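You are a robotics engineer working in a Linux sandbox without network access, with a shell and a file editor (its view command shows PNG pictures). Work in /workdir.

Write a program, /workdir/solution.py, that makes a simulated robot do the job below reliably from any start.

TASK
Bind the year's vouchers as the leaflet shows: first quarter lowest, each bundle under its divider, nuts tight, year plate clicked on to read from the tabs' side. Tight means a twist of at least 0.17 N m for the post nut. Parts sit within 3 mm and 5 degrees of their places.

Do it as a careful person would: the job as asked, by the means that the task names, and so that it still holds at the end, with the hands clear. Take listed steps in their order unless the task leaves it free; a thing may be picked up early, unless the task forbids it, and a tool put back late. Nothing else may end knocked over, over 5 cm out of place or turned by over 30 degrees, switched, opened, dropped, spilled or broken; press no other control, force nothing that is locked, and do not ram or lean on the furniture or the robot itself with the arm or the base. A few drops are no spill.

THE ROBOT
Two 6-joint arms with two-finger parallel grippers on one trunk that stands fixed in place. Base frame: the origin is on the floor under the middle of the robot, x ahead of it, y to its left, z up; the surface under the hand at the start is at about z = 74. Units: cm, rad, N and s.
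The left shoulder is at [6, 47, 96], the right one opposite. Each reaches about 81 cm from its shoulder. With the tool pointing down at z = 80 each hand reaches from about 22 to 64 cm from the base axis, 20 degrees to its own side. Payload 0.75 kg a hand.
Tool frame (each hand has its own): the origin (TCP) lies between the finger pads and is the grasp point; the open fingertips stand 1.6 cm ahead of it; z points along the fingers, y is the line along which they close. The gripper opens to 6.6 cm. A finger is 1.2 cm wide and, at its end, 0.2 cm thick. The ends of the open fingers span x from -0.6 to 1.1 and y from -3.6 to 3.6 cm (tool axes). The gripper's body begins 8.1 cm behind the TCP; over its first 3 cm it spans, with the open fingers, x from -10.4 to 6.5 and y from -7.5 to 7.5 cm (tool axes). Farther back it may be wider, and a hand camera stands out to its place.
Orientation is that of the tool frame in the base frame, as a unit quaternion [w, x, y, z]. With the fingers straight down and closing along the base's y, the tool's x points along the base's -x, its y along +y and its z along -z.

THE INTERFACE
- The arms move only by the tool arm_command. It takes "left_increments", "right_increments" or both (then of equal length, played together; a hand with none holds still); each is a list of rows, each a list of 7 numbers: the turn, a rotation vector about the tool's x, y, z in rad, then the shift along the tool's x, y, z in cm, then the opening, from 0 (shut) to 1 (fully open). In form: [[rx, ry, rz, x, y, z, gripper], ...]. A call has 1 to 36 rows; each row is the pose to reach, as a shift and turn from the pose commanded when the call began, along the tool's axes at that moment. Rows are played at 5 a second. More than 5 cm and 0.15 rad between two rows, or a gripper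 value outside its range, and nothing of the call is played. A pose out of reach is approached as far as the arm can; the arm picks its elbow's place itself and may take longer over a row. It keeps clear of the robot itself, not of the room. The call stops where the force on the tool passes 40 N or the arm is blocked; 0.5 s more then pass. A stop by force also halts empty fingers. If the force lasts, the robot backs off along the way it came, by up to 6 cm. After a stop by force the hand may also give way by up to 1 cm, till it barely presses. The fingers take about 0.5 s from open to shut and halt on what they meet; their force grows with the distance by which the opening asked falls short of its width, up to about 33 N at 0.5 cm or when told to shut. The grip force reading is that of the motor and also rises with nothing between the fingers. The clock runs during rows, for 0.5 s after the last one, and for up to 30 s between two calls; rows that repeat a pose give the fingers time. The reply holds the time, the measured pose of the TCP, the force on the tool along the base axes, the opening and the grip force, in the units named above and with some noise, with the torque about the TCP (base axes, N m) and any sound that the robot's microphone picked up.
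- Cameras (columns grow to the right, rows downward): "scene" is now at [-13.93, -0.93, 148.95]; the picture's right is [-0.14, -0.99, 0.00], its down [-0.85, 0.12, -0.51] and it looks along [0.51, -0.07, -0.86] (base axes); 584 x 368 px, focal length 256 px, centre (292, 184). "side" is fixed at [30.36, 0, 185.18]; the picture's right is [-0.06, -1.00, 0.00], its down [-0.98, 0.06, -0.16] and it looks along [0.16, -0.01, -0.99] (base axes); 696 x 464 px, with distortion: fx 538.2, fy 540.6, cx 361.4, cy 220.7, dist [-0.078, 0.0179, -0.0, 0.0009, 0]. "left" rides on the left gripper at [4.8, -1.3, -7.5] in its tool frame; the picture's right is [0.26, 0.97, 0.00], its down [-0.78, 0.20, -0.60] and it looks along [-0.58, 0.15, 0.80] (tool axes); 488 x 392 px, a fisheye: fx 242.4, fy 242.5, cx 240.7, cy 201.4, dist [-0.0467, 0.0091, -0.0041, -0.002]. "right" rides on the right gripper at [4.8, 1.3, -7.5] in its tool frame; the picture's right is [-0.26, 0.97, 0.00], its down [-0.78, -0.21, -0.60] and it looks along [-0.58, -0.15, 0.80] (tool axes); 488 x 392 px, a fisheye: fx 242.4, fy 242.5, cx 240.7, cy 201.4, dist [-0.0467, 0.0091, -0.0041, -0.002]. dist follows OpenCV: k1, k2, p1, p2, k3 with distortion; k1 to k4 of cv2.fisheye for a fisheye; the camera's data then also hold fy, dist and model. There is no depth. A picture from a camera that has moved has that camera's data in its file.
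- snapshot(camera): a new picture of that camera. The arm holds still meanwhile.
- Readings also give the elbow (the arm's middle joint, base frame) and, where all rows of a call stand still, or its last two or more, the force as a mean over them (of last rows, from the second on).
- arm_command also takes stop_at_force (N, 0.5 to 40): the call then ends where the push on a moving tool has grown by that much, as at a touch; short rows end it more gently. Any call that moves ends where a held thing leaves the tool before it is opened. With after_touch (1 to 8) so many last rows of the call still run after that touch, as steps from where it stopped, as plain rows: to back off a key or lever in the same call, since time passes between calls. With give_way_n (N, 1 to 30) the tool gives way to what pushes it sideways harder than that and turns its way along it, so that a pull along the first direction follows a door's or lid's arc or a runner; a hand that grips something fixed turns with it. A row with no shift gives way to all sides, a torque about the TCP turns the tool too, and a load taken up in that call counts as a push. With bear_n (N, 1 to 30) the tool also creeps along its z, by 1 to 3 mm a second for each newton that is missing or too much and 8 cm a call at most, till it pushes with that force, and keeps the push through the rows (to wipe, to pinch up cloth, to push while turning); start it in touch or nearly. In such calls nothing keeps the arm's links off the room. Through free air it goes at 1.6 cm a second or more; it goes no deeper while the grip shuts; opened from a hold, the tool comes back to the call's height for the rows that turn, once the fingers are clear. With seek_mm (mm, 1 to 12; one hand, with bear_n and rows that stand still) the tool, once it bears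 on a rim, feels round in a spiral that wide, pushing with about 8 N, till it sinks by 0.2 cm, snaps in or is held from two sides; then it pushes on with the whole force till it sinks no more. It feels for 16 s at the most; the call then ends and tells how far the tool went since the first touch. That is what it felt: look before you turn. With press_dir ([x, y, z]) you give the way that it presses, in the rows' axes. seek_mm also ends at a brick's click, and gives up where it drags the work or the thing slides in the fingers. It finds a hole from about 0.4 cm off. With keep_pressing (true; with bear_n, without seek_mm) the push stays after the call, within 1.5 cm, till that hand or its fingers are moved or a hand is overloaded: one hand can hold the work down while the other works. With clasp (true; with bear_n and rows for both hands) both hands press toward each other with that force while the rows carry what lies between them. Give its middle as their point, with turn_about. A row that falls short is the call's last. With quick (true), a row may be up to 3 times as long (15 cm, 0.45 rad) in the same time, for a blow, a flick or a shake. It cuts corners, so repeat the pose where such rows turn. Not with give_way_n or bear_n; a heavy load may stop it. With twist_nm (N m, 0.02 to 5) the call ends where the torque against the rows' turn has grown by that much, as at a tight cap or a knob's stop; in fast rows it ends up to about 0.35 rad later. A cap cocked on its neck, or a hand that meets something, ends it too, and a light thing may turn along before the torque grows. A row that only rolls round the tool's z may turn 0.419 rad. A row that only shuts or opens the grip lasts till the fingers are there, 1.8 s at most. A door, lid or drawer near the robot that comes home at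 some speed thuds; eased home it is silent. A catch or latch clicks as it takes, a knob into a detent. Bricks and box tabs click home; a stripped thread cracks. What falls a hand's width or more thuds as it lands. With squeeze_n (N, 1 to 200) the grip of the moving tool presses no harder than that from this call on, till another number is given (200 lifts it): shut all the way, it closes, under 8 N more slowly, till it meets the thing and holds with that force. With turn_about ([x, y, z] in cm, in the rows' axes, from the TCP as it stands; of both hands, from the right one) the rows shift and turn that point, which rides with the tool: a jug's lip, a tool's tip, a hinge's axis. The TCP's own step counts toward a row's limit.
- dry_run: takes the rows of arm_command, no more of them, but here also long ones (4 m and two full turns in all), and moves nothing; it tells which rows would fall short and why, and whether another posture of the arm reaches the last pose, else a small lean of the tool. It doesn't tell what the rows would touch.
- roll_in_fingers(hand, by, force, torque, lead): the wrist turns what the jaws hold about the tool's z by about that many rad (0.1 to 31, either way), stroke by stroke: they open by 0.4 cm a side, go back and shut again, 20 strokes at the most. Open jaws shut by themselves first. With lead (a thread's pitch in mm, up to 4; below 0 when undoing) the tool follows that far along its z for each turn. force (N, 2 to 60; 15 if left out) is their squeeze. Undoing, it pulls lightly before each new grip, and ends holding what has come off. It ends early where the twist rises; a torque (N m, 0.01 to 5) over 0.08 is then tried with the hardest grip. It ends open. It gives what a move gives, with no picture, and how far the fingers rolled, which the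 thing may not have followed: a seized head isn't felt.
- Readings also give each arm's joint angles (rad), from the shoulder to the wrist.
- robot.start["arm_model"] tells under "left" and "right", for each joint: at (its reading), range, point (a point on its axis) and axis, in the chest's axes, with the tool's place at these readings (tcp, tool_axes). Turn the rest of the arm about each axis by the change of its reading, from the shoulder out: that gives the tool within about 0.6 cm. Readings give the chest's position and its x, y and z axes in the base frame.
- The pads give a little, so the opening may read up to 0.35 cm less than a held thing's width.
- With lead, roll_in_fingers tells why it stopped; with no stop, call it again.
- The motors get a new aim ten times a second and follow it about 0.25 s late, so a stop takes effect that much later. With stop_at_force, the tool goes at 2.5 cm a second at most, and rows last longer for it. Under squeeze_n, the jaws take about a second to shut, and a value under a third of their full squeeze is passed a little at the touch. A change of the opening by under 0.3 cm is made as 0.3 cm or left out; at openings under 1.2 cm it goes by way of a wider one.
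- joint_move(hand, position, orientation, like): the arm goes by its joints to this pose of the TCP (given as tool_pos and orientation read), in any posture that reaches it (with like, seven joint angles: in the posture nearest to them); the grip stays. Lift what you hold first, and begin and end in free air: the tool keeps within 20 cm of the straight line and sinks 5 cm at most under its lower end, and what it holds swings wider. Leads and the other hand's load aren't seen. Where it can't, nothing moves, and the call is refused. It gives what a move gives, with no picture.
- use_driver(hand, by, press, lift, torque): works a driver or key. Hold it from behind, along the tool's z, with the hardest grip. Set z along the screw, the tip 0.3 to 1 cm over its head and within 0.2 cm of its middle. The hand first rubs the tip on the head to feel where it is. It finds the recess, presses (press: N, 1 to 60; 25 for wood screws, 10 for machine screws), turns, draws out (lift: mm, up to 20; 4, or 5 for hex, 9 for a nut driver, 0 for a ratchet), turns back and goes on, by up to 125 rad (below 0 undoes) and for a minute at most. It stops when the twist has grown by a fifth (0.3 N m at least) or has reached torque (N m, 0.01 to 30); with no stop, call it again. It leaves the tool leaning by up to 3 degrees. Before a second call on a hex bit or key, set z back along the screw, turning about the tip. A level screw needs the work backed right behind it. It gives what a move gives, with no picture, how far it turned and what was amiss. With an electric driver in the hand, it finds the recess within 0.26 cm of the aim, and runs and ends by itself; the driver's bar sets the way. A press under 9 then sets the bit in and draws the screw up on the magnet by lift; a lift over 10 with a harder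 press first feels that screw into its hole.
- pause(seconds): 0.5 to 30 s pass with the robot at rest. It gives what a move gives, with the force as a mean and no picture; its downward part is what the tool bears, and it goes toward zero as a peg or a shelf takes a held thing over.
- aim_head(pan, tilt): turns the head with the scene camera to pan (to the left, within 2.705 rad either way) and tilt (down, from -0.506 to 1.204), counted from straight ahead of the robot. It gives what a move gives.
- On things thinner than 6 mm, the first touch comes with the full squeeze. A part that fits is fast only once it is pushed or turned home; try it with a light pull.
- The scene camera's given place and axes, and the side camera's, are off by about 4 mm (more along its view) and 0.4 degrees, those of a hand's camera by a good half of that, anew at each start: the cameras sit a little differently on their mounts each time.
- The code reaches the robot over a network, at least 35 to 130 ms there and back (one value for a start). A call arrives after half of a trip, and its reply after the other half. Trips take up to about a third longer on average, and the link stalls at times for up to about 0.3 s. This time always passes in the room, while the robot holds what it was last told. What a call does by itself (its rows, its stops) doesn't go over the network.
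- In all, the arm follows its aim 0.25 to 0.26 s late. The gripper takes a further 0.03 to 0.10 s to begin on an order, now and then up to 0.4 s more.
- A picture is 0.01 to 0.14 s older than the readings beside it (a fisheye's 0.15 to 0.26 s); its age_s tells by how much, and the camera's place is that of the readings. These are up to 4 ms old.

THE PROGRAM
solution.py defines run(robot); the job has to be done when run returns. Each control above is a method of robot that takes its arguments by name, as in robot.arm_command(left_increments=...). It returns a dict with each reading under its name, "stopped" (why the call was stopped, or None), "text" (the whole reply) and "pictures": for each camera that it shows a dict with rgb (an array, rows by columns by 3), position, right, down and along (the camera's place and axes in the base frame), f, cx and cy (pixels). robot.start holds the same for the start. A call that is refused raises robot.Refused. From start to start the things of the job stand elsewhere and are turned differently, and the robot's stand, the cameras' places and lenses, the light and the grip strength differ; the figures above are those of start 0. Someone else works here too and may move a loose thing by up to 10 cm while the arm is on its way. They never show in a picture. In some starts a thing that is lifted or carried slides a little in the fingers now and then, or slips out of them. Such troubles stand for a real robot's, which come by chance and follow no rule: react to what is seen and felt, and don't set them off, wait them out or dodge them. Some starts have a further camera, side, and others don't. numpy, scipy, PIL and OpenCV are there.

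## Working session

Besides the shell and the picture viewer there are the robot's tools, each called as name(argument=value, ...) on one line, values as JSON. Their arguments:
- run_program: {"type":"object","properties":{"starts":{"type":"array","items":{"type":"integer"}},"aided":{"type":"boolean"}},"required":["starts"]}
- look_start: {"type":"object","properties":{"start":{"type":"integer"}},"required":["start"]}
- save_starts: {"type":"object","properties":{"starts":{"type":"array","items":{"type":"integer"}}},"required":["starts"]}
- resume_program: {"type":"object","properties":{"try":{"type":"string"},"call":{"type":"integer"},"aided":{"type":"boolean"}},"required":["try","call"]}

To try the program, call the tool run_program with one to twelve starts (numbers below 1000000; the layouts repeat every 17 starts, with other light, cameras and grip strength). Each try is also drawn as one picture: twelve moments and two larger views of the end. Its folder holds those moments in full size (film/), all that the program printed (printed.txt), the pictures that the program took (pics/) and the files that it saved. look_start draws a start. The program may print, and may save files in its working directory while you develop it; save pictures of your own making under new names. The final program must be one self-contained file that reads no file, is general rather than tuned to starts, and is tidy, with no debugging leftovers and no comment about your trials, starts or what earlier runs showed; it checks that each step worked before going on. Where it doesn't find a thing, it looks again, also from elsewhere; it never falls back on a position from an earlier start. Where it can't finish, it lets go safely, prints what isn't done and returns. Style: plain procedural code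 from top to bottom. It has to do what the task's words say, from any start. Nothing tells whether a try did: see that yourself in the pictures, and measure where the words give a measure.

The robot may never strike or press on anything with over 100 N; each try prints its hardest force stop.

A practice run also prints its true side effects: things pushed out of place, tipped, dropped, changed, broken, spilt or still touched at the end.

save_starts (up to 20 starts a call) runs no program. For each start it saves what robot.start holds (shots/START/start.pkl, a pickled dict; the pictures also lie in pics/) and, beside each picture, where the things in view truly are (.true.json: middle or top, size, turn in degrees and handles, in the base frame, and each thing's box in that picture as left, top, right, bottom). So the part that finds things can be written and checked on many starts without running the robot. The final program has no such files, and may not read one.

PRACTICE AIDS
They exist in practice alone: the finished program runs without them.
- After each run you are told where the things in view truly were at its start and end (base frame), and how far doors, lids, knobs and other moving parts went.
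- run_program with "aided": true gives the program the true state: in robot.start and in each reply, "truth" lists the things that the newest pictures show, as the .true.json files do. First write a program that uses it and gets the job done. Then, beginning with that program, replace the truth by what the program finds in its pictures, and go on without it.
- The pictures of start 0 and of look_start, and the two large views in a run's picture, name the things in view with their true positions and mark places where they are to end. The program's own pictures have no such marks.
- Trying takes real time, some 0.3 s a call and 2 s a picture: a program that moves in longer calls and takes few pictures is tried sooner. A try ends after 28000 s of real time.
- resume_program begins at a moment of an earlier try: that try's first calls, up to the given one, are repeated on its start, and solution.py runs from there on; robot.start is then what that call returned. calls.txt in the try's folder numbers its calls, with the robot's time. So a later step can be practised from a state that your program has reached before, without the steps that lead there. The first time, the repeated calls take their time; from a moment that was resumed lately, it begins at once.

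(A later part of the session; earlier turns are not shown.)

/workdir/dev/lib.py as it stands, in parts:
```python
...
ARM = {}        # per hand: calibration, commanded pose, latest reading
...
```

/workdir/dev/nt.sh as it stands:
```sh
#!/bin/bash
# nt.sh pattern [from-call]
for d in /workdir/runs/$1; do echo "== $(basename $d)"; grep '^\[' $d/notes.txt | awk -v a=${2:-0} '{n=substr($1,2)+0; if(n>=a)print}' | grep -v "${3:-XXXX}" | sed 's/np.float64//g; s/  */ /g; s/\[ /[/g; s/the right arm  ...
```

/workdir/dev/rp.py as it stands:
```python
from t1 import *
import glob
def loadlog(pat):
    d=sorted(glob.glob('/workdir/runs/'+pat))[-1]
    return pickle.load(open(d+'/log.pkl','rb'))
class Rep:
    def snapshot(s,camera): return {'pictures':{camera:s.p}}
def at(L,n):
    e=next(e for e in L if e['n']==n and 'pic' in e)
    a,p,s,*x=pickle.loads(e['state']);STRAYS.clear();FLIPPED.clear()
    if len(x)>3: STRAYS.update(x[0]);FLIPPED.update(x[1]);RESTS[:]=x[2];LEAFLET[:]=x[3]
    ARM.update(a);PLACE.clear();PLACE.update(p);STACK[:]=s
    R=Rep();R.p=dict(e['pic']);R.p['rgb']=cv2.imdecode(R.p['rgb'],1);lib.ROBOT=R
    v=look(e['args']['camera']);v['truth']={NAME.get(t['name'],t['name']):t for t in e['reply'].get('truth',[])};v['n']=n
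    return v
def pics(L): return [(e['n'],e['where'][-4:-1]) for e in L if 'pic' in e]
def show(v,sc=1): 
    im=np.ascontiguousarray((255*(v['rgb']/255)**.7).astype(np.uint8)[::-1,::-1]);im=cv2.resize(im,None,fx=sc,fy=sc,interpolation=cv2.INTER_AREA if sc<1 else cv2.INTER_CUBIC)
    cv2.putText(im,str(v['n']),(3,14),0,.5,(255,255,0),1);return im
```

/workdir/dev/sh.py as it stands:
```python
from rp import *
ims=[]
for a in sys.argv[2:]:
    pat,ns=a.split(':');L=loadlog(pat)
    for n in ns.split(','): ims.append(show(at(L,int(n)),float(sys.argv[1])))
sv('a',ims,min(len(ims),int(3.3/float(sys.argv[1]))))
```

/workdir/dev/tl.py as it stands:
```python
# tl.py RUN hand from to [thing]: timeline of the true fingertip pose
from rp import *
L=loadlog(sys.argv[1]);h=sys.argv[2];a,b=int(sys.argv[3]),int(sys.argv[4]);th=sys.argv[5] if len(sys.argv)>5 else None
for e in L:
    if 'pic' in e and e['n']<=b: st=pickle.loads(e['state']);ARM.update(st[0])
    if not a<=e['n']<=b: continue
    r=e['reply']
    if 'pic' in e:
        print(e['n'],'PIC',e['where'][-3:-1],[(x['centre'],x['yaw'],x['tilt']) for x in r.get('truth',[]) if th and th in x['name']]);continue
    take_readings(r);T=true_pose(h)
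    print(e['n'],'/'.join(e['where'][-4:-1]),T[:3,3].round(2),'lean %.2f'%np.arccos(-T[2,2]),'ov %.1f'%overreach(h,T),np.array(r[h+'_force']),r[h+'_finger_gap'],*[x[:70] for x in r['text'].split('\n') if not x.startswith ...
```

```bash
cd /workdir && dev/nt.sh '031_start24' 425 'pegs\|hover\| in \|CHECK\|down\|seated' | sed 's/\[\] //' | cut -c1-120 | head -150
```

```text
== 031_start24
[433] take right first nut lean 0.00 off 0.0 True 2.33 [28.91 -21.16 75.29 0. 0. ]
[452] grip [0.88 1. 0.05 0.12 0.63] [-0.83 -0.21 0.46] 1.031
[454] fast 0.05 False [-0.7 -1.4 10.4] 1.089
[461] grip [0.96 1. -0.01 0.01 0.56] [-0.21 -0.03 0.01] 1.005
[463] fast 0.03 False [-2. -2.5 7.9] 0.977
[470] grip [0.92 1. 0.01 0.02 0.48] [-0.25 0.68 1. ] 0.791
[472] fast 0.06 False [-0.4 -0.5 9.2] 0.854
[479] grip [0.94 1. -0.01 -0.05 0.38] [-0.1 -0.63 -0.91] 0.9
[481] fast 0.04 False [-0.5 -0.6 11. ] 0.962
[488] grip [0.98 1. -0.03 -0.02 0.25] [-0.45 -0.02 0.45] 0.656
[490] fast 0.0 False [0.9 0.2 4.6] 0.585
[497] grip [0.96 1. 0.01 0.02 0.2 ] [-0.65 -0.32 0.99] 0.553
[499] fast 0.0 False [-0.3 1.3 9.8] 0.556
[506] grip [0.98 1. -0.01 0.01 0.12] [-0.16 -0.12 0.76] 0.463
[508] fast -0.08 True [-1.2 -1. 0. ] 0.32
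[515] grip [0.92 1. 0.08 -0.02 0.07] [-1.04 1.13 1.61] 0.325
[518] slow 5 0.115 [-2. -2.5 7.6] 0.448 2.35 0.001 [0.74 0.64] 90.0 [-154.0]
[520] slow 5 0.125 [-1.5 -2.3 9.5] 0.461 2.35 -0.003 [0.83 0.54] 90.0 [-177.0]
[522] slow 5 0.135 [-3.5 -5.4 8.3] 0.396 2.35 -0.003 [0.85 0.67] 90.0 [161.0]
[524] slow 5 0.205 [-1.1 -2.3 7.9] 0.398 2.35 -0.003 [0.77 0.59] 90.0 [139.0]
[526] slow 5 0.135 [-1.7 -2.8 7.6] 0.321 2.39 0.006 [0.99 0.51] 90.0 [125.0]
[528] slow 5 0.195 [-1.6 -2.3 8.7] 0.233 2.35 0.0 [1. 0.37] 90.0 [122.0]
[530] slow 5 0.075 [-1. -1.2 6.6] 0.167 2.35 0.0 [1. 0.37] 90.0 [99.0]
[532] slow 5 0.085 [0.3 1.8 4.7] 0.116 2.35 -0.004 [0.95 0.6 ] 90.0 [76.0]
[534] slow 5 0.115 [-0.4 0.6 5.3] 0.119 2.35 -0.001 [1. 0.57] 90.0 [53.0]
[536] slow 5 0.055 [1.2 5.7 6.2] 0.146 2.33 0.0 [0.97 0.46] 90.0 [51.0]
[543] grip [0.91 0.9 0.07 -0.04 0.11] [-0.59 -0.67 1.25] 0.411
[546] slow 5 0.125 [-2.7 -3.8 6.9] 0.447 2.34 -0.001 [0.79 0.63] 90.0 [51.0]
[548] slow 5 -0.005 [-1.2 -3.6 8.3] 0.316 2.35 -0.001 [0.74 0.54] 90.0 [51.0]
[550] slow 5 0.075 [-4.2 -8.2 6.8] 0.235 2.34 0.002 [0.75 0.65] 90.0 [51.0]
[552] slow 5 0.065 [-4.7 -10.9 6.1] 0.22 2.14 -0.01 [0.75 0.49] 90.0 [51.0]
[559] grip [0.94 1. 0.03 -0.03 0.06] [-0.6 0.24 0.86] 0.405
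[562] slow 5 0.135 [-1.8 -3.2 7.6] 0.4 2.34 -0.003 [0.76 0.64] 90.0 [51.0]
[564] slow 5 0.015 [-2. -2.8 8.3] 0.314 2.38 -0.003 [0.84 0.54] 90.0 [51.0]
[566] slow 5 0.135 [-3.4 -5.5 7.9] 0.156 2.39 -0.001 [0.83 0.67] 90.0 [51.0]
[568] slow 5 0.245 [-2.1 -4.4 6.8] 0.012 2.36 -0.007 [0.8 0.63] 90.0 [51.0]
[575] grip [0.96 1. 0. -0.03 0.09] [0.5 0.44 -0.17] 0.549
[578] slow 5 0.055 [-0.9 -3.6 10. ] 0.592 2.32 -0.008 [0.73 0.63] 90.0 [51.0]
[580] slow 5 0.115 [-2.1 -4.6 8.2] 0.535 2.3 -0.002 [0.82 0.52] 90.0 [51.0]
[582] slow 5 -0.005 [-1.4 -6.2 6.6] 0.48 2.03 -0.0 [0.84 0.62] 90.0 [51.0]
[589] grip [0.98 0.94 0.03 -0.03 0.04] [-0.24 0.19 0.04] 0.472
[592] slow 5 0.145 [-2.4 -4.3 8.1] 0.499 2.33 -0.004 [0.74 0.63] 90.0 [51.0]
[594] slow 5 0.075 [-0.5 -4.4 3.8] 0.39 2.3 -0.001 [0.77 0.52] 90.0 [51.0]
[596] slow 5 0.015 [-0.5 -5.3 7.2] 0.383 2.04 0.0 [0.84 0.62] 90.0 [51.0]
[596] RECOVER the first nut does not come tight
[613] grip [0.92 1. 0.01 -0.03 0.03] [0.19 0.25 1.61] 0.307
[615] fast -0.28 True [-1.3 -0.4 -0.8] 0.259
[622] grip [0.92 1. -0.08 -0.1 0.07] [0.26 -0.05 -0.09] 0.532
[625] slow 5 0.02 [-3.6 -4.9 7.2] 0.531 2.38 -0.115 [0.75 0.65] 83.0 [44.0]
[632] grip [0.98 1. 0.05 0.04 0.07] [0.38 -0.01 1.58] 0.331
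[635] slow 8 -0.03 [-1. -3.4 11.1] 0.362 2.36 0.001 [0.77 0.64] 83.0 [44.0]
[637] slow 8 0.04 [-3.5 -7.5 9.5] 0.23 2.35 -0.002 [0.71 0.52] 83.0 [44.0]
[639] slow 8 -0.05 [-3.9 -9.8 10.8] 0.217 2.15 -0.003 [0.81 0.62] 83.0 [44.0]
[646] grip [0.96 0.94 0.14 0.54 0.08] [0.63 0.03 0.37] 0.464
[649] slow 8 0.03 [-2.5 -3.9 11.8] 0.517 2.38 0.003 [0.78 0.64] 83.0 [44.0]
[651] slow 8 0.03 [-3.3 -6.7 10.9] 0.349 2.34 -0.005 [0.75 0.51] 83.0 [44.0]
[653] slow 8 -0.02 [-2.8 -7.3 11.6] 0.212 2.11 -0.002 [0.83 0.61] 83.0 [44.0]
[661] grip [0.95 0.9 0.12 0.56 0.06] [0.83 0.85 1.73] 0.325
[664] slow 8 0.0 [-2. -2.9 11.2] 0.314 2.36 0.004 [0.79 0.64] 83.0 [44.0]
[666] slow 8 0.09 [-2.7 -6.3 10.6] 0.234 2.36 -0.01 [0.72 0.51] 83.0 [44.0]
[668] slow 8 -0.05 [-2.6 -9.7 9.5] 0.181 2.15 0.008 [0.84 0.62] 83.0 [44.0]
[677] grip [0.94 1. -0. -0.03 0.07] [-0.05 -0.26 -0.03] 0.496
[680] slow 8 0.03 [-1.8 -3.9 11.6] 0.513 2.38 -0.002 [0.77 0.65] 83.0 [44.0]
[682] slow 8 0.11 [-1.1 -6.4 12.3] 0.448 2.36 -0.005 [0.81 0.52] 83.0 [44.0]
[684] slow 8 -0.02 [-5. -10.8 10.3] 0.337 2.18 -0.004 [0.8 0.62] 82.0 [44.0]
[684] RECOVER the first nut does not come tight
[701] grip [0.92 1. -0. -0.03 -0.02] [-0.07 -0.59 0.53] 0.385
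[703] fast -0.16 True [0.5 1.1 -1. ] 0.289
[710] grip [0.92 1. -0.26 -0.28 0.06] [0.61 0.58 0.59] 0.419
[713] slow 5 0.05 [-1.3 -2.4 8.9] 0.466 2.36 0.046 [0.8 0.64] 85.0 [46.0]
[715] slow 5 0.05 [-1.8 -3.3 8.3] 0.434 2.34 -0.001 [0.67 0.52] 85.0 [46.0]
[717] slow 5 0.01 [-2.8 -7.6 6.9] 0.316 2.14 -0.004 [0.81 0.62] 85.0 [46.0]
[724] grip [0.92 1. 0.12 0.52 0.07] [0.21 0.1 0.29] 0.453
[727] slow 5 0.02 [-1.7 -2.1 7.3] 0.434 2.36 0.003 [0.7 0.65] 85.0 [46.0]
[729] slow 5 0.04 [-2.2 -6.3 6.1] 0.398 2.34 -0.0 [0.68 0.52] 85.0 [46.0]
[731] slow 5 0.0 [-2.5 -7.8 6.4] 0.346 2.14 -0.002 [0.83 0.62] 85.0 [46.0]
[738] grip [0.94 1. 0.09 0.57 0.05] [-0.15 -0.81 -0.23] 0.502
[741] slow 5 0.02 [-2. -3.4 8.3] 0.433 2.35 -0.001 [0.76 0.65] 85.0 [46.0]
[743] slow 5 0.06 [-2.1 -5.5 6. ] 0.366 2.34 -0.001 [0.69 0.52] 85.0 [46.0]
[745] slow 5 0.02 [-2.7 -7.8 6.3] 0.343 2.14 -0.007 [0.82 0.62] 85.0 [46.0]
[752] grip [0.98 0.96 0.11 0.55 0.03] [-1.05 -0.21 1.43] 0.32
[755] slow 5 0.02 [-1.6 -2.1 6.6] 0.207 2.35 -0.001 [0.82 0.65] 84.0 [45.0]
[757] slow 5 0.12 [-3.1 -3.7 6.9] 0.152 2.39 -0.003 [0.88 0.57] 84.0 [45.0]
[759] slow 5 0.27 [-3.2 -1.9 6.7] 0.149 2.33 -0.0 [0.93 0.68] 84.0 [45.0]
[761] slow 5 -0.06 [0.4 2. 7.4] 0.155 2.14 -0.095 [0.97 0.7 ] 79.0 [40.0]
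[768] grip [1. 1. 0.09 0.02 0.03] [-0.37 0.12 -0.09] 0.461
[771] slow 5 0.08 [-1.9 -1.9 9.2] 0.572 2.39 0.008 [0.87 0.67] 79.0 [40.0]
[773] slow 5 0.21 [-1.6 -5. 9.9] 0.436 2.38 -0.006 [0.81 0.59] 79.0 [40.0]
[775] slow 5 0.22 [-2.4 -3.5 8.2] 0.289 2.34 -0.001 [0.85 0.59] 79.0 [40.0]
[777] slow 5 -0.01 [-3.1 -4.5 9.8] 0.155 2.34 -0.001 [0.77 0.69] 79.0 [40.0]
[779] slow 5 0.1 [-3.6 -5.1 8. ] 0.005 2.38 0.001 [0.97 0.53] 79.0 [40.0]
[782] DONE first nut None ([30.5, -1.2, 78.1], 79.0, 0)
[793] take right second nut lean 0.00 off 0.0 True 2.39 [55.72 -28.1 75.3 0. 0. ]
[817] grip [0.96 1. 0.02 -0.02 0.61] [-0.16 0.52 0.13] 1.027
[819] fast 0.05 False [-1.1 -2.6 6.1] 0.996
[827] grip [0.94 1. 0.01 -0.02 0.51] [1.19 -0.27 -1.12] 1.049
[829] fast 0.04 False [-2. -1.8 3.1] 0.902
[837] grip [0.96 1. 0.01 -0.02 0.43] [-0.06 -0.28 0.37] 0.815
[839] fast 0.02 False [-2.6 -4. 7.6] 0.797
[847] grip [1. 1. 0.03 -0.02 0.38] [-0.42 -0.69 -0.81] 0.9
[849] fast 0.06 False [-2.5 -2.4 5.8] 0.849
[858] grip [0.92 1. 0.03 -0.02 0.28] [-0.5 -0.11 0.7 ] 0.641
[860] fast 0.03 False [-1.7 -1.4 8.2] 0.498
[868] grip [0.94 1. 0.01 -0.01 0.15] [0.67 -1.25 -1.05] 0.676
[870] fast 0.0 False [-2.2 -3.8 7.1] 0.655
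[879] grip [0.98 1. 0.01 -0.02 0.06] [0.52 -0.06 -0.72] 0.576
[881] fast 0.07 False [-1.6 -5.1 8.1] 0.445
[890] grip [0.96 1. 0.04 0.03 0.02] [-0.24 0.06 -0.82] 0.543
[892] fast -0.08 True [0.1 2.8 2.3] 0.534
[899] grip [0.92 1. 0.02 -0.01 0.06] [0.55 -0.23 1.67] 0.319
[902] slow 5 0.04 [-2.4 -4.7 6.8] 0.458 2.38 -0.004 [0.67 0.66] 78.0 [3.0]
[904] slow 5 0.07 [-3.8 -9.5 6.9] 0.421 2.38 -0.006 [0.8 0.56] 78.0 [-19.0]
[906] slow 5 0.08 [-3.9 -7.8 5.9] 0.38 2.38 -0.003 [0.84 0.51] 78.0 [-42.0]
[908] slow 5 0.07 [-2.2 -3.7 6.1] 0.315 2.38 -0.0 [0.81 0.5 ] 78.0 [-54.0]
[910] slow 5 0.14 [-4.3 -8.7 7.3] 0.24 2.34 -0.002 [1. 0.48] 78.0 [-65.0]
[912] slow 5 0.16 [-0.9 -3.1 7.1] 0.236 2.35 0.002 [0.99 0.65] 78.0 [-86.0]
[914] slow 5 0.15 [-1. -0.3 9.3] 0.262 2.39 -0.002 [0.99 0.68] 78.0 [-98.0]
[916] slow 5 0.07 [0.9 -1.4 7.8] 0.162 2.33 0.001 [0.99 0.6 ] 78.0 [-106.0]
[918] slow 5 0.08 [2.4 5.8 7.1] 0.146 2.33 -0.0 [0.99 0.54] 78.0 [-129.0]
[920] slow 5 0.06 [4.1 6.5 6.4] 0.141 2.33 0.0 [1. 0.39] 78.0 [-152.0]
[924] RECOVER the second nut is not seen on its post
[944] locate second nut [29.14 3.78 75.3 -0. 0. ] None
[944] RECOVER the second nut can't be taken
[960] grip [0.92 1. -0. 0.01 -0.03] [-1.32 0.73 0.6 ] 0.365
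[962] fast -0.14 True [-0.9 -1.9 -1.8] 0.251
[969] grip [0.96 1. 0.05 0.01 0.06] [0.75 -0.34 -1.09] 0.597
[972] slow 5 0.06 [-1.6 -2.8 9.7] 0.605 2.38 -0.006 [0.74 0.56] 97.0 [-134.0]
[974] slow 5 0.17 [-2.3 -5.9 6.7] 0.502 2.38 -0.005 [0.76 0.53] 96.0 [-135.0]
[976] slow 5 -0.08 [-2.1 -8.8 6.8] 0.416 2.14 -0.016 [0.84 0.5 ] 95.0 [-136.0]
[983] grip [0.98 0.9 0.03 0.02 0.04] [0.7 0.78 -0.43] 0.525
[986] slow 5 0.09 [0.2 -1.8 10.4] 0.559 2.38 -0.004 [0.71 0.57] 96.0 [-136.0]
[988] slow 5 0.2 [-2.5 -3.5 9.4] 0.427 2.38 -0.001 [0.75 0.54] 95.0 [-136.0]
[990] slow 5 0.22 [-0.8 -1.9 10.6] 0.313 2.34 -0.001 [0.91 0.49] 95.0 [-136.0]
[992] slow 5 0.05 [-1.9 -4.2 8.3] 0.153 2.34 0.0 [1. 0.46] 95.0 [-136.0]
[994] slow 5 0.32 [-0.2 -1.4 6.8] 0.013 2.41 0.001 [1. 0.55] 95.0 [-136.0]
[1001] grip [0.92 1. 0.16 0.18 0.02] [-0.85 0.71 1.71] 0.285
[1004] slow 5 0.04 [-0.8 -3.4 8.9] 0.277 2.38 -0.003 [0.67 0.55] 95.0 [-136.0]
[1006] slow 5 0.2 [-1.1 -4.3 8.7] 0.173 2.38 0.001 [0.69 0.52] 95.0 [-136.0]
[1008] slow 5 0.22 [-1.5 -7.1 6.2] 0.084 2.33 -0.01 [0.86 0.49] 95.0 [-137.0]
[1011] DONE second nut None ([28.6, -4.0, 78.1], 95.0, 0)
[1024] take right plate lean 0.60 off 0.3 True 1.92 [60.13 -9.26 74.88 79.69 0. ]
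[1045] take right plate lean 0.00 off 0.4 True 1.93 [49.85 -15.18 74.88 1.63 0. ]
[1058] seek ['the right tool went since the first touch: [-0.63, -0.52, -0.2]'] [9.3 11. 7.4] 0.674 0.183 ([29.3, -4.4, 
[1065] plate [-1.75 -4.35 4.69 0.89] ([29.5, -4.4, 81.0], 93.0, 0)
[1071] press 8 [-0.6 -0.7 8. ] ([29.5, -4.4, 81.0], 93.0, 0)
[1072] press 14 [-0.9 -1.5 14. ] ([29.5, -4.4, 81.0], 93.0, 0)
[1073] press 20 ['snap'] [-3.5 -6.4 21.1] ([29.5, -4.4, 81.0], 93.0, 0)
[1077] plate [-1.12 -3.51 4.17 -0.26] ([29.5, -4.3, 80.9], 94.0, 0)
[1077] DONE plate ([29.5, -4.3, 80.9], 94.0, 0) ([28.2, -4.4, 78.1], 94.0, 0)
```

```bash
cd /workdir; grep -l roll_in dev/*.py; ls runs
```

```text
dev/exp7.py
002_start1
003_start0
004_start0
005_start0
005_start17
006_start0
006_start18
006_start36
006_start54
006_start72
006_start90
007_start12
007_start2
007_start9
008_start2
009_start2
010_start2
011_start2
011_start9
012_start2
013_start16
013_start2
013_start9
014_start16
014_start2
014_start9
015_start9
016_start9
017_start9
018_start9
019_start9
020_start9
021_start9
022_start9
023_start9
024_start9
025_start9
026_start9
027_start13
027_start22
027_start34
028_start13
029_start3
029_start6
029_start9
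030_start14
030_start3
030_start7
031_start21
031_start24
031_start32
031_start35
031_start39
031_start51
```

```bash
cd /workdir && for s in 51 39 35 21; do dev/nt.sh "031_start$s" 0 'XXX' | grep 'slow\|True \[\|==\|DONE.*nut\|RECOV' | grep -v take | sed 's/\[\] //' | awk '/slow/{printf "%s(%s,%s,%s,%s|%s) ", $4,$8,$9,$(NF-1),$NF,$5 $6; next}{print "\n"$0}' | cut -c1-900; done
```

```text
== 031_start51

[183] RECOVER the place for the yellow bundle can't be made out

[615] fast -0.13 True [-0.7 -1. 3.3] 0.442
0.025(0.646,2.34,90.0,[-31.0]|[-0.1-1.8) 0.155(0.559,2.34,90.0,[-54.0]|[-1.6-5.4) 0.145(0.583,2.34,90.0,[-77.0]|[-3.-5.7) 0.175(0.577,2.34,90.0,[-99.0]|[-3.1-6.) 0.235(0.579,2.35,90.0,[-121.0]|[-3.3-7.1) 0.195(0.556,2.37,90.0,[-144.0]|[-3.9-7.3) 0.125(0.523,2.37,90.0,[-151.0]|[-2.6-6.6) 0.235(0.349,2.34,90.0,[-162.0]|[-0.6-2.1) 0.085(0.147,2.34,90.0,[-163.0]|[0.6-0.9) 0.155(],0.13,90.0,[-163.0]|[-0.7-2.5) 0.085(],0.559,90.0,[-163.0]|[-2.5-4.3) 0.135(0.341,2.29,90.0,[-164.0]|[-0.3-3.1) 0.055(0.326,2.07,89.0,[-164.0]|[-0.8-5.8) 
[661] DONE first nut None ([26.7, -1.7, 78.1], 89.0, 0)

[760] fast -0.15 True [-0.9 0.3 0. ] 0.234
0.04(0.696,2.38,89.0,[137.0]|[-3.7-7.8) 0.07(0.618,2.33,89.0,[124.0]|[-2.6-9.1) 0.16(0.559,2.33,89.0,[103.0]|[-4.3-9.7) 0.15(0.576,2.33,89.0,[81.0]|[-3.9-8.1) 0.15(0.602,2.34,88.0,[60.0]|[-3.5-7.8) 0.19(0.574,2.35,88.0,[38.0]|[-3.-6.2) 0.11(0.534,2.35,88.0,[34.0]|[-1.7-6.6) 0.25(0.465,2.37,88.0,[27.0]|[1.4-0.1) -0.07(0.5,2.2,88.0,[26.0]|[0.90.1) 0.11(0.554,2.31,88.0,[25.0]|[-1.9-6.8) 0.33(0.506,2.34,88.0,[12.0]|[-1.-4.2) 0.06(0.487,2.25,88.0,[11.0]|[-2.9-9.3) 0.37(0.434,2.03,85.0,[8.0]|[-1.9-7.8) 0.33(0.525,2.37,84.0,[8.0]|[0.2-2.4) 0.17(0.542,2.24,84.0,[8.0]|[-0.3-3.4) 
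[818] DONE second nut None ([26.4, -1.0, 78.1], 84.0, 0)

== 031_start39

[132] RECOVER the red divider has left the fingers

[225] RECOVER the fingers missed the yellow divider

[446] RECOVER the blue divider is not seen on the stack

[516] RECOVER the fingers missed the blue divider

[628] RECOVER stopped in row 1 (right hand): the held thing left the tool

[731] fast -0.07 True [0.2 -0.3 -0.7] 0.307
0.13(0.618,2.32,84.0,[85.0]|[-1.-1.5) 0.2(0.577,2.32,84.0,[63.0]|[-0.8-5.7) 0.22(0.545,2.32,84.0,[41.0]|[-2.-4.9) 0.2(0.562,2.32,84.0,[18.0]|[-1.9-5.4) 0.25(0.572,2.32,84.0,[-3.0]|[-3.5-7.3) 0.26(0.572,2.33,84.0,[-25.0]|[-1.1-4.4) 
[754] DONE first nut None ([28.3, -1.1, 78.1], 84.0, 0)

[883] fast -0.09 True [0.7 0.8 2.8] 0.495
0.13(0.72,2.32,84.0,[58.0]|[-2.2-6.2) 0.18(0.664,2.32,84.0,[35.0]|[-2.2-5.9) 0.19(0.681,2.32,84.0,[13.0]|[-3.-7.) 0.18(0.658,2.32,84.0,[-8.0]|[-2.9-6.6) 0.26(0.671,2.33,84.0,[-30.0]|[-3.9-9.) 0.23(0.614,2.33,83.0,[-52.0]|[-1.8-4.9) 
[909] DONE second nut None ([28.4, -1.0, 78.1], 83.0, 0)

== 031_start35

[573] fast -0.07 True [-1.5 -0.8 -1.8] 0.491
0.045(0.405,2.33,90.0,[-157.0]|[-1.6-5.1) 0.105(0.43,2.33,90.0,[-179.0]|[-1.4-3.) 0.115(0.414,2.33,90.0,[159.0]|[-1.7-3.8) 0.095(0.363,2.33,90.0,[136.0]|[-2.8-8.7) 0.135(0.389,2.33,90.0,[114.0]|[-2.6-5.7) 0.155(0.369,2.33,90.0,[91.0]|[-2.2-6.) 0.185(0.358,2.33,90.0,[69.0]|[-3.2-5.4) 0.305(0.359,2.33,90.0,[47.0]|[-3.-4.) 
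[604] DONE first nut None ([27.2, 4.1, 78.1], 90.0, 0)

[796] fast -0.09 True [1.9 8.3 5.2] 0.321
0.06(0.524,2.33,89.0,[55.0]|[-4.3-12.3) 0.11(0.472,2.33,89.0,[33.0]|[-4.2-12.1) 0.13(0.455,2.33,87.0,[12.0]|[-4.2-9.9) 0.18(0.424,2.35,87.0,[-9.0]|[-5.4-13.5) 0.15(0.486,2.35,87.0,[-30.0]|[1.14.) 0.18(0.314,2.38,87.0,[-47.0]|[-1.4-1.9) 0.23(0.139,2.33,87.0,[-49.0]|[-2.6-5.3) 0.21(],0.152,87.0,[-67.0]|[1.31.9) 0.12(0.108,2.38,87.0,[-84.0]|[1.45.4) 0.11(0.018,2.38,87.0,[-106.0]|[2.5.4) 
[827] DONE second nut None ([26.9, 4.5, 78.1], 87.0, 0)

== 031_start21

[476] RECOVER the first nut is not seen on its post

[616] fast -0.08 True [0.3 -2.2 3.2] 0.441
0.065(0.455,2.38,90.0,[-14.0]|[-2.45.4) 0.125(0.434,2.38,90.0,[-36.0]|[-1.14.) 0.125(0.408,2.38,90.0,[-59.0]|[-3.29.) 0.155(0.396,2.38,90.0,[-81.0]|[-3.79.6) 0.115(0.356,2.36,90.0,[-94.0]|[-1.97.6) 0.155(0.356,2.34,90.0,[-107.0]|[0.2-0.6) 0.205(0.354,2.34,90.0,[-129.0]|[0.9-3.5) 0.175(],0.273,90.0,[-150.0]|[1.8-3.5) 0.235(0.23,2.38,90.0,[-164.0]|[4.6-10.4) 0.405(0.153,2.34,90.0,[-164.0]|[3.3-8.5) 
[648] DONE first nut None ([27.2, -1.1, 78.1], 90.0, 0)
```

```bash
cd /workdir/dev; cat > nq.py <<'EOF'
from rp import *
for pat in sys.argv[1:]:
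  L=loadlog(pat);print('==',pat);rows=[];y0=None
  for i,e in enumerate(L):
    r=e['reply']
    if 'pic' in e: ARM.update(pickle.loads(e['state'])[0]);PL=pickle.loads(e['state'])[1];continue
    w=e['where']
    slow=w[-3:]==['tighten','follow','play'];fast=w[-3:]==['run_down','spin','play']
    if not(slow or fast): continue
    h='left' if 'left_increments' in e['args'] else 'right'
    q=r[h+'_orientation'];z=Rotation.from_quat([*q[1:],q[0]]).as_matrix()[:,2]
    T=np.array(r[h+'_torque']);P=np.array(r[h+'_tool_pos'])
    t=[x for x in r.get('truth',[]) if 'nut' in x['name'] and norm(np.array(x['centre'])[:2]-P[:2])<3];b=[x for x in r.get('truth',[]) if 'back' in x['name']]
    rel=t and b and (t[0]['yaw']-b[0]['yaw'])%360
    rows.append('%s%d %.2f/%.2f g%.2f f%.0f a%s'%('F' if fast else 's',e['n'],T[2],-T@z,r[h+'_finger_gap'],r[h+'_grasp_force'],rel))
  print(' | '.join(rows[:int(1e3)])[:2600])
EOF
python3 nq.py 031_start24 031_start35; sed -n 1,40p exp7.py; dev=1; /workdir/dev/nt.sh '01[567]_start9' | head -50
```

```text
== 031_start24
F454 0.05/0.05 g2.38 f29 a155.0 | F463 0.03/0.03 g2.39 f29 a206.0 | F472 0.06/0.06 g2.34 f29 a256.0 | F481 0.04/0.04 g2.33 f29 a311.0 | F490 0.00/0.00 g2.38 f29 a3.0 | F499 0.00/-0.00 g2.38 f29 a53.0 | F508 -0.08/-0.08 g2.32 f29 a137.0 | s517 0.15/0.15 g2.35 f29 a116.0 | s519 0.16/0.16 g2.35 f29 a93.0 | s521 0.17/0.17 g2.35 f29 a71.0 | s523 0.24/0.24 g2.35 f28 a49.0 | s525 0.17/0.17 g2.39 f29 a35.0 | s527 0.23/0.23 g2.35 f28 a32.0 | s529 0.11/0.11 g2.35 f29 a9.0 | s531 0.12/0.12 g2.35 f29 a346.0 | s533 0.15/0.15 g2.35 f29 a323.0 | s535 0.09/0.09 g2.33 f29 a321.0 | s545 0.16/0.16 g2.34 f29 a321.0 | s547 0.03/0.03 g2.35 f29 a321.0 | s549 0.11/0.11 g2.34 f29 a321.0 | s551 0.10/0.10 g2.14 f29 a321.0 | s561 0.17/0.17 g2.34 f29 a321.0 |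 s563 0.05/0.05 g2.38 f29 a321.0 | s565 0.17/0.17 g2.39 f28 a321.0 | s567 0.28/0.28 g2.36 f29 a321.0 | s577 0.09/0.09 g2.32 f29 a321.0 | s579 0.15/0.15 g2.30 f29 a321.0 | s581 0.03/0.03 g2.03 f29 a321.0 | s591 0.18/0.18 g2.33 f29 a321.0 | s593 0.11/0.11 g2.30 f29 a321.0 | s595 0.05/0.05 g2.04 f30 a321.0 | F615 -0.28/-0.28 g2.34 f29 a322.0 | s624 0.06/0.06 g2.38 f28 a321.0 | s634 0.01/0.01 g2.36 f29 a321.0 | s636 0.08/0.08 g2.35 f29 a321.0 | s638 -0.01/-0.01 g2.15 f30 a321.0 | s648 0.07/0.07 g2.38 f29 a321.0 | s650 0.07/0.07 g2.34 f29 a321.0 | s652 0.02/0.02 g2.11 f29 a321.0 | s663 0.04/0.04 g2.36 f29 a321.0 | s665 0.13/0.13 g2.36 f29 a321.0 | s667 -0.01/-0.01 g2.15 f29 a321.0 | s679 0.07/0.07 g2.38 f29 a321.0 | s681 0.15/0.15 g2.36 f29 a321.0 | s683 0.02/0.02 g2.18 f29 a322.0 | F703 -0.16/-0.16 g2.28 f26 a322.0 | s712 0.09/0.09 g2.36 f29 a321.0 | s714 0.09/0.09 g2.34 f30 a321.0 | s716 0.05/0.05 g2.14 f29 a321.0 | s726 0.06/0.06 g2.36 f29 a321.0 | s728 0.08/0.08 g2.34 f29 a321.0 | s730 0.04/0.04 g2.14 f29 a321.0 | s740 0.06/0.06 g2.35 f29 a321.0 | s742 0.10/0.10 g2.34 f29 a321.0 | s744 0.06/0.06 g2.14 f23 a321.0 | s754 0.06/0.06 g2.35 f29 a321.0 | s756 0.16/0.16 g2.39 f28 a321.0 | s758 0.31/0.31 g2.33 f28 a321.0 | s760 -0.02/-0.02 g2.14 f29 a321.0 | s770 0.12/0.12 g2.39 f29 a321.0 | s772 0.25/0.25 g2.38 f29 a321.0 | s774 0.26/0.26 g2.34 f29 a321.0 | s776 0.03/0.03 g2.34 f29 a321.0 | s778 0.14/0.14 g2.38 f29 a321.0 | F819 0.05/0.05 g2.33 f29 a356.0 | F829 0.04/0.04 g2.33 f29 a53.0 | F839 0.02/0.02 g2.39 f29 a105.0 | F849 0.06/0.06 g2.38 f29 a156.0 | F860 0.03/0.03 g2.32 f29 a207.0 | F870 0.00/-0.00 g2.32 f29 a266.0 | F881 0.07/0.07 g2.38 f29 a318.0 | F892 -0.08/-0.08 g2.38 f29 a307.0 | s901 0.08/0.08 g2.38 f29 a285.0 | s903 0.11/0.11 g2.38 f30 a263.0 | s905 0.12/0.12 g2.38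 f29 a240.0 | s907 0.11/0.11 g2.38 f28 a228.0 | s909 0.18/0
== 031_start35
F516 0.04/0.05 g2.33 f33 a138.0 | F525 0.01/0.02 g2.33 f33 a194.0 | F535 0.05/0.05 g2.38 f33 a247.0 | F546 0.01/0.02 g2.38 f33 a298.0 | F555 0.04/0.03 g2.33 f33 a348.0 | F564 0.03/0.03 g2.33 f33 a43.0 | F573 -0.07/-0.07 g2.35 f33 a126.0 | s586 0.08/0.08 g2.33 f31 a113.0 | s588 0.14/0.14 g2.33 f31 a91.0 | s590 0.15/0.15 g2.33 f31 a69.0 | s592 0.13/0.12 g2.33 f32 a46.0 | s594 0.17/0.18 g2.33 f31 a24.0 | s596 0.19/0.19 g2.33 f31 a1.0 | s598 0.22/0.22 g2.33 f31 a339.0 | s600 0.34/0.34 g2.33 f31 a317.0 | F729 -0.03/-0.02 g2.38 f34 a69.0 | F739 0.04/0.03 g2.38 f34 a120.0 | F747 0.05/0.05 g2.33 f33 a170.0 | F755 -0.01/0.01 g2.33 f34 a227.0 | F766 0.00/-0.01 g2.38 f33 a279.0 | F778 -0.01/-0.00 g2.38 f33 a331.0 | F787 0.07/0.07 g2.33 f33 a22.0 | F796 -0.09/-0.07 g2.33 f33 a338.0 | s805 0.06/0.06 g2.33 f34 a326.0 | s807 0.11/0.11 g2.33 f33 a304.0 | s809 0.13/0.13 g2.33 f33 a285.0 | s811 0.18/0.18 g2.35 f33 a264.0 | s813 0.15/0.16 g2.35 f33 a243.0 | s815 0.18/0.18 g2.38 f33 a226.0 | s817 0.23/0.23 g2.33 f33 a224.0 | s819 0.21/0.21 g2.35 f33 a206.0 | s821 0.12/0.12 g2.38 f33 a189.0 | s823 0.11/0.11 g2.38 f33 a167.0
def body(robot):
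    resume(robot,'016_start9','nutdown');hand='right'
    follow(hand,line(true_pose(hand),raised(true_pose(hand),0.1),0.2))
    note(ARM[hand]['force'],ARM[hand]['joints'])
    for i in range(8):
        r=take_readings(robot.roll_in_fingers(hand=hand,by=3.14,force=12,lead=1.5,torque=0.2));lose_aim(hand)
        note(txt(r),r['right_torque'],ARM[hand]['force'],ARM[hand]['gap'],short(true_pose(hand)),ARM[hand]['joints'][5])
        note([t[1:] for t in nuts_truth(robot.snapshot(camera=hand)) if t[1][0]<35])
def run(robot): logged(body,robot)
== 015_start9
[0] Traceback (most recent call last):
[0] END t=963 cpu=0
== 016_start9
[517] take left bar lean 0.15 off -0.6 True 1.52 [64.63 24.05 75.72 1.52 0. ]
[519] posts bar 0 [0.76 0.62 0.82 1. ] [0.75 0.43 -0.29 0.02]
[524] hover 0.073 0.011 0.058
[526] in [0.06 0.08] [-0.85 -0.96] [-0.4 0. 1.8] 0.798
[528] down [1.4 -1.9 7.2] [0.11 0.01 0.16 -0.49 0.02 -2.24]
[533] seated bar [0. 0. 0.12 0.29 0.14 0.54]
[533] CHECKPOINT bar t=135
[551] take right first nut lean 0.00 off 0.0 True 2.4 [57.29 -26.1 75.3 -0. 0. ]
[551] CHECKPOINT nutheld t=170
[553] posts first nut 0 [0.54 0.54 0.97 1. ] [-0. -1.49 1.15 -0.02]
[561] hover 0.021 0.007 0.071
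[561] CHECKPOINT nuthover t=196
[563] [26.28 -5.13 83.53 46.17 0.35] [-0.7 0.3 1.8] [('binder', [27.7, -1.6, 78.1], 91.0, 0), ('post n', [77.1, -45.7, 74.6], 158.0, 0), ('post n', [2
[565] [26.24 -5.15 83.17 46.18 0.33] [-0.3 -0.3 2.1] [('binder', [27.7, -1.6, 78.1], 91.0, 0), ('post n', [77.1, -45.7, 74.6], 158.0, 0), ('post n', [
[567] [26.28 -5.15 82.91 46.08 0.36] [0.5 1.3 1.8] [('binder', [27.7, -1.6, 78.1], 91.0, 0), ('post n', [77.1, -45.7, 74.6], 158.0, 0), ('post n', [26
[569] [26.24 -5.16 82.81 46.23 0.36] [-1.7 -2.6 10.5] [('binder', [27.7, -1.6, 78.1], 91.0, 0), ('post n', [77.1, -45.7, 74.6], 158.0, 0), ('post n', 
[569] CHECKPOINT nutdown t=236
[569] END t=236 cpu=2
== 017_start9
[570] [-1.3 -1.3 8.8] [1.12 0.54 1.57 0. 1.04 -0.13]
[571] ['fingers rolled: 3.142', 'strokes: 3'] [-0.06, 0.04, 0.01] [0.6 0.7 1. ] 6.6 [26.43 -4.64 82.19 -54.85 179.37] -0.138
[572] [([27.7, -1.6, 78.1], 91.0, 0), ([26.0, -5.1, 82.1], 59.0, 0)]
[573] ['fingers rolled: 3.142', 'strokes: 3'] [0.0, -0.02, -0.01] [-0.4 0.7 0.9] 3.76 [26.25 -5.11 81.84 -46.91 179.32] -0.147
[574] [([27.7, -1.6, 78.1], 91.0, 0), ([26.0, -5.1, 82.1], -126.0, 0)]
[575] ['fingers rolled: 3.142', 'strokes: 3'] [0.08, -0.05, -0.04] [-1.4 -1.9 -0.8] 3.76 [26.17 -5.2 81.73 -26.55 179.27] -0.154
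[576] [([27.7, -1.6, 78.1], 91.0, 0), ([26.0, -5.1, 82.0], 55.0, 0)]
[577] ['fingers rolled: 3.142', 'strokes: 3'] [0.02, -0.02, 0.02] [-0.7 0.1 0.1] 3.78 [26.17 -5.05 81.7 -51.94 179.57] -0.167
[578] [([27.6, -1.6, 78.1], 91.0, 0), ([25.9, -5.1, 82.0], -123.0, 0)]
[579] ['fingers rolled: 3.142', 'strokes: 3'] [0.09, 0.01, 0.01] [-0.4 -2.6 0.1] 3.78 [26.17 -5.04 81.65 -50.9 179.73] -0.169
[580] [([27.6, -1.6, 78.1], 91.0, 0), ([25.9, -5.1, 81.9], 58.0, 0)]
[581] ['fingers rolled: 3.142', 'strokes: 3'] [0.12, -0.02, 0.01] [-0.4 -1.2 -0.3] 3.76 [26.09 -5.12 81.52 -58.5 179.51] -0.181
[582] [([27.6, -1.6, 78.1], 91.0, 0), ([25.9, -5.1, 81.9], -122.0, 0)]
[583] ['fingers rolled: 3.142', 'strokes: 3'] [-0.14, 0.01, 0.0] [0.9 1.4 0.1] 3.76 [26.08 -5.17 81.32 -57.24 179.95] -0.186
[584] [([27.6, -1.6, 78.1], 91.0, 0), ([25.9, -5.1, 81.8], 58.0, 0)]
[585] ['fingers rolled: 3.142', 'strokes: 3'] [0.09, -0.08, 0.01] [-0.5 -2.1 -1. ] 3.76 [25.95 -5.29 81.11 148.13 179.93] -0.195
[586] [([27.5, -1.8, 78.1], 90.0, 0), ([25.7, -5.3, 81.8], -121.0, 0)]
[586] END t=995 cpu=0
```

```bash
cd /workdir/dev; python3 tl.py 031_start24 right 917 944 'back' | cut -c1-170; python3 - <<'EOF'
from rp import *
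L=loadlog('031_start24')
e=[e for e in L if e['n']==920][0]
print([t for t in e['reply']['truth'] if 'nut' in t['name']][0])
EOF
python3 sh.py 0.8 031_start24:920,924,932,944
```

```text
917 add_nut/tighten/follow [29.64  2.67 80.9 ] lean 0.01 ov -4.5 [2.4 5.8 7.1] 2.33
918 PIC ['add_nut', 'tighten'] [([30.5, -1.1, 78.1], 78.0, 0)]
919 add_nut/tighten/follow [29.53  2.53 80.91] lean 0.01 ov -4.6 [4.1 6.5 6.4] 2.33
920 PIC ['add_nut', 'tighten'] [([30.5, -1.1, 78.1], 78.0, 0)]
921 tighten/grip_nut/set_grip [29.3   2.47 80.89] lean 0.01 ov -4.7 [-0.3  0.7  4.2] 4.61
922 tighten/grip_nut/follow [29.02  1.77 81.57] lean 0.05 ov -4.5 [ 0.   0.  -3.4] 4.63
923 tighten/grip_nut/spin [29.24  1.93 82.05] lean 0.04 ov -4.4 [ 0.4  0.4 -2.2] 4.63
924 PIC ['tighten', 'grip_nut'] [([28.7, -4.2, 78.1], 97.0, 0)]
925 recover/free_hands/set_grip [29.25  1.92 82.1 ] lean 0.04 ov -4.4 [ 0.7  0.6 -1.3] 4.63
926 recover/free_hands/set_grip [29.27  1.92 82.16] lean 0.04 ov -4.4 [-0.2 -0.5 -2.2] 6.43
927 free_hands/rise/follow [29.25  1.87 85.43] lean 0.05 ov -3.7 [-0.3 -0.3 -2.8] 6.43
928 recover/look_at_binder/set_grip [29.25  1.89 85.47] lean 0.05 ov -3.7 [ 0.8 -0.1 -1.6] 6.43
929 recover/look_at_binder/travel [29.26  1.81 85.11] lean 0.05 ov -3.7 [1.1 1.  2.1] 6.43
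930 look_at_binder/travel/follow [28.34 -0.4  89.45] lean 0.03 ov -5.6 [ 2.2  4.  -1.4] 6.43
931 PIC ['recover', 'look_at_binder'] [([28.7, -4.2, 78.1], 97.0, 0)]
932 park/travel/follow [ 30.14 -46.92  94.55] lean 0.02 ov -32.7 [4.5 1.  0. ] 6.43
933 park/travel/follow [ 30.12 -46.92  94.54] lean 0.02 ov -32.7 [ 2.7 -0.2 -0.5] 6.43
934 g/locate/set_grip [ 30.1  -46.92  94.52] lean 0.02 ov -32.7 [ 3.3 -0.6 -0.6] 6.43
935 locate/travel/follow [ 29.98 -46.94  94.46] lean 0.02 ov -32.8 [ 2.1  0.5 -0.3] 6.43
936 PIC ['g', 'locate'] [([28.7, -4.2, 78.1], 97.0, 0)]
937 park/travel/follow [ 29.92 -46.97  94.45] lean 0.02 ov -32.9 [ 1.4 -0.4 -0.8] 6.43
938 g/locate/set_grip [ 29.91 -46.97  94.45] lean 0.02 ov -32.9 [ 2.3 -1.3 -0.6] 6.43
939 locate/travel/follow [28.44 -1.6  87.99] lean 0.00 ov -7.7 [-3.3 -6.2 -0.3] 6.43
940 PIC ['g', 'locate'] [([28.7, -4.2, 78.1], 97.0, 0)]
941 park/travel/follow [ 30.57 -46.87  94.34] lean 0.00 ov -31.9 [ 3.6  0.3 -0.2] 6.43
942 g/locate/set_grip [ 30.54 -46.88  94.32] lean 0.00 ov -31.9 [ 4.   0.6 -0.6] 6.43
943 locate/travel/follow [ 30.42 -46.89  94.26] lean 0.00 ov -32.0 [1.8 0.4 0.5] 6.43
944 PIC ['g', 'locate'] [([28.7, -4.2, 78.1], 97.0, 0)]
{'name': 'post nut', 'centre': [28.0, -4.1, 81.5], 'size': [2.5, 2.5, 1.3], 'yaw': 40.0, 'tilt': 0, 'foot_top_z': [80.9, 82.2]}Traceback (most recent call last):
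  File "/workdir/dev/sh.py", line 5, in <module>
    for n in ns.split(','): ims.append(show(at(L,int(n)),float(sys.argv[1])))
                                            ~~^^^^^^^^^^
  File "/workdir/dev/rp.py", line 9, in at
    e=next(e for e in L if e['n']==n and 'pic' in e)
StopIteration
```

View /workdir/pics/a.png

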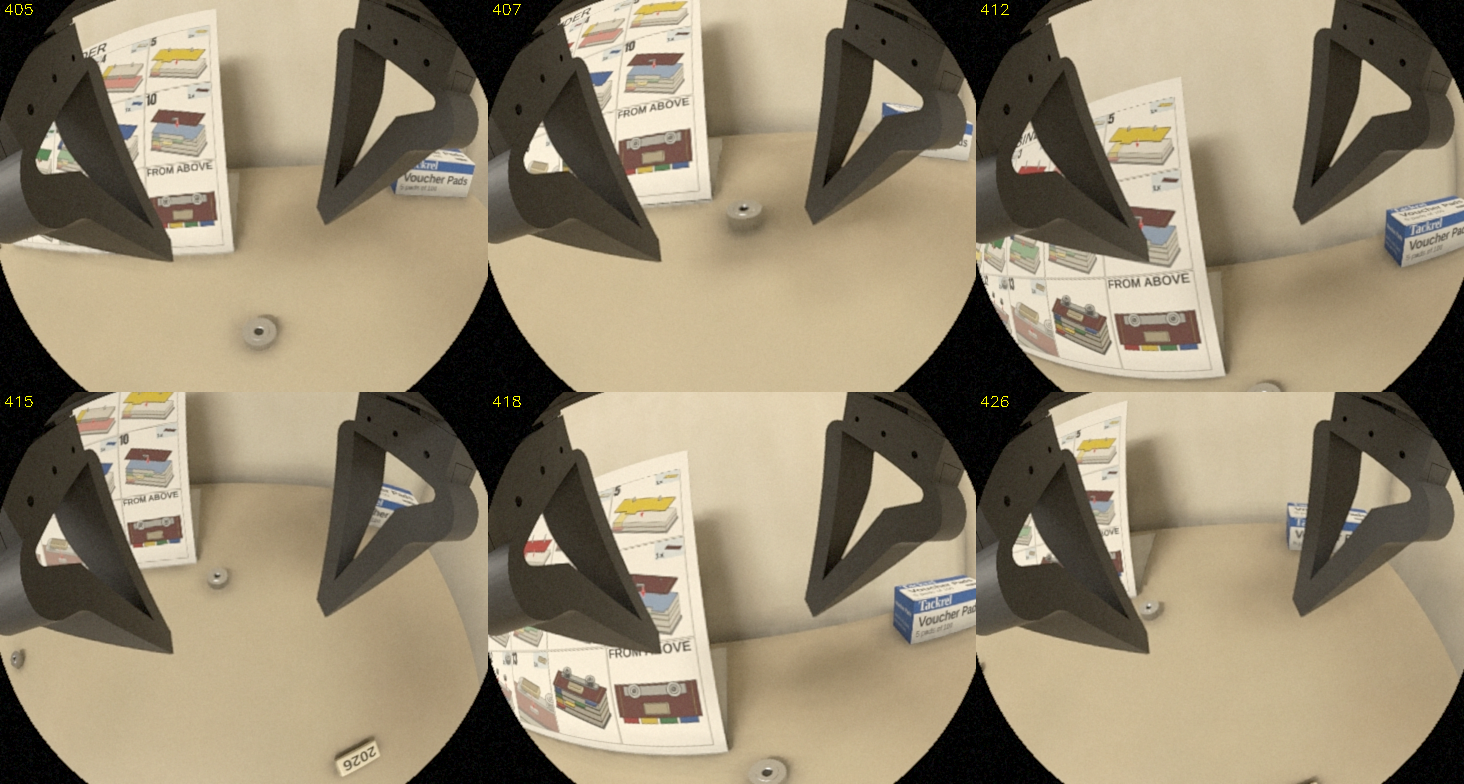

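```bash
cd /workdir/dev; ./nt.sh 031_start51 130 | head -22 | cut -c1-140; python3 - <<'EOF'
from rp import *
for pat,a,b in (('031_start51',160,200),('031_start51',505,530),('031_start32',85,110),('031_start32',255,275),('031_start32',620,640)):
    L=loadlog(pat);print(pat,[(n,w[-2]) for n,w in pics(L) if a<=n<=b])
EOF
```

```text
== 031_start51
[133] hover 0.028 0.004 0.075
[135] in 0.005 0.005 [0.1 0. 1.8] 0.937
[139] down [-0.1 0.3 2. ] [-0.02 -0.05 0.08 -0.71 -0.59 -7.9 ]
[144] seated red divider [0. 0. 0.08 -0.77 1.1 0.44]
[144] DONE red divider ([27.1, -2.0, 75.7], 90.0, 0) ([26.6, -1.9, 78.1], 90.0, 0)
[144] CHECKPOINT red divider t=357
[155] drag left yellow bundle [-7.13 -2.32] [55.34 -6.55 75.49 172.98 0. ]
[173] take right yellow bundle lean 0.45 off -0.4 True 5.63 [55.36 -6.55 75.45 173.34 0. ]
[177] pegs yellow bundle 0 [[1. -8. 7. 0. 0.38]
[179] pegs yellow bundle 1 [[1. -8. 7. 0. 0.39]
[181] pegs yellow bundle 2 [[1. -8. 7. 0. 0.39]
[183] pegs yellow bundle 3 [[1. -8. 7. 0. 0.39]
[183] RECOVER the place for the yellow bundle can't be made out
[195] put_down right yellow bundle [47. -9. 75.4 -137.38 0. ]
[199] seated yellow bundle None
[202] locate yellow bundle [47.11 -9.15 75.49 -137.57 0. ] ([47.3, -9.5, 74.7], -138.0, 0)
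[215] take right yellow bundle lean 0.00 off -0.4 True 5.63 [47.09 -9.16 75.45 -137.48 0. ]
[219] pegs yellow bundle 0 [0.75 0.73 0.87 1. ] [0.13 1.39 -0.84 -0.05]
[223] hover 0.007 0.001 0.061
[225] in 0.031 0.016 [-0.6 1. 0.9] 0.891
[229] down [-1.9 -4.3 7.8] [-0.18 0.23 -0.05 0.01 0.6 -0.54]
031_start51 [(160, 'take'), (162, 'take'), (177, 'thread'), (179, 'thread'), (181, 'thread'), (183, 'thread'), (186, 'g'), (199, 'recover')]
031_start51 [(507, 'g'), (510, 'g'), (513, 'g'), (516, 'take'), (520, 'g'), (523, 'take'), (525, 'take')]
031_start32 [(85, 'thread'), (87, 'thread'), (100, 'recover'), (103, 'g'), (107, 'g'), (110, 'take')]
031_start32 [(259, 'thread'), (261, 'thread'), (269, 'carry_out'), (274, 'recover')]
031_start32 [(622, 'thread'), (625, 'thread'), (627, 'thread'), (633, 'carry_out'), (638, 'recover')]
```

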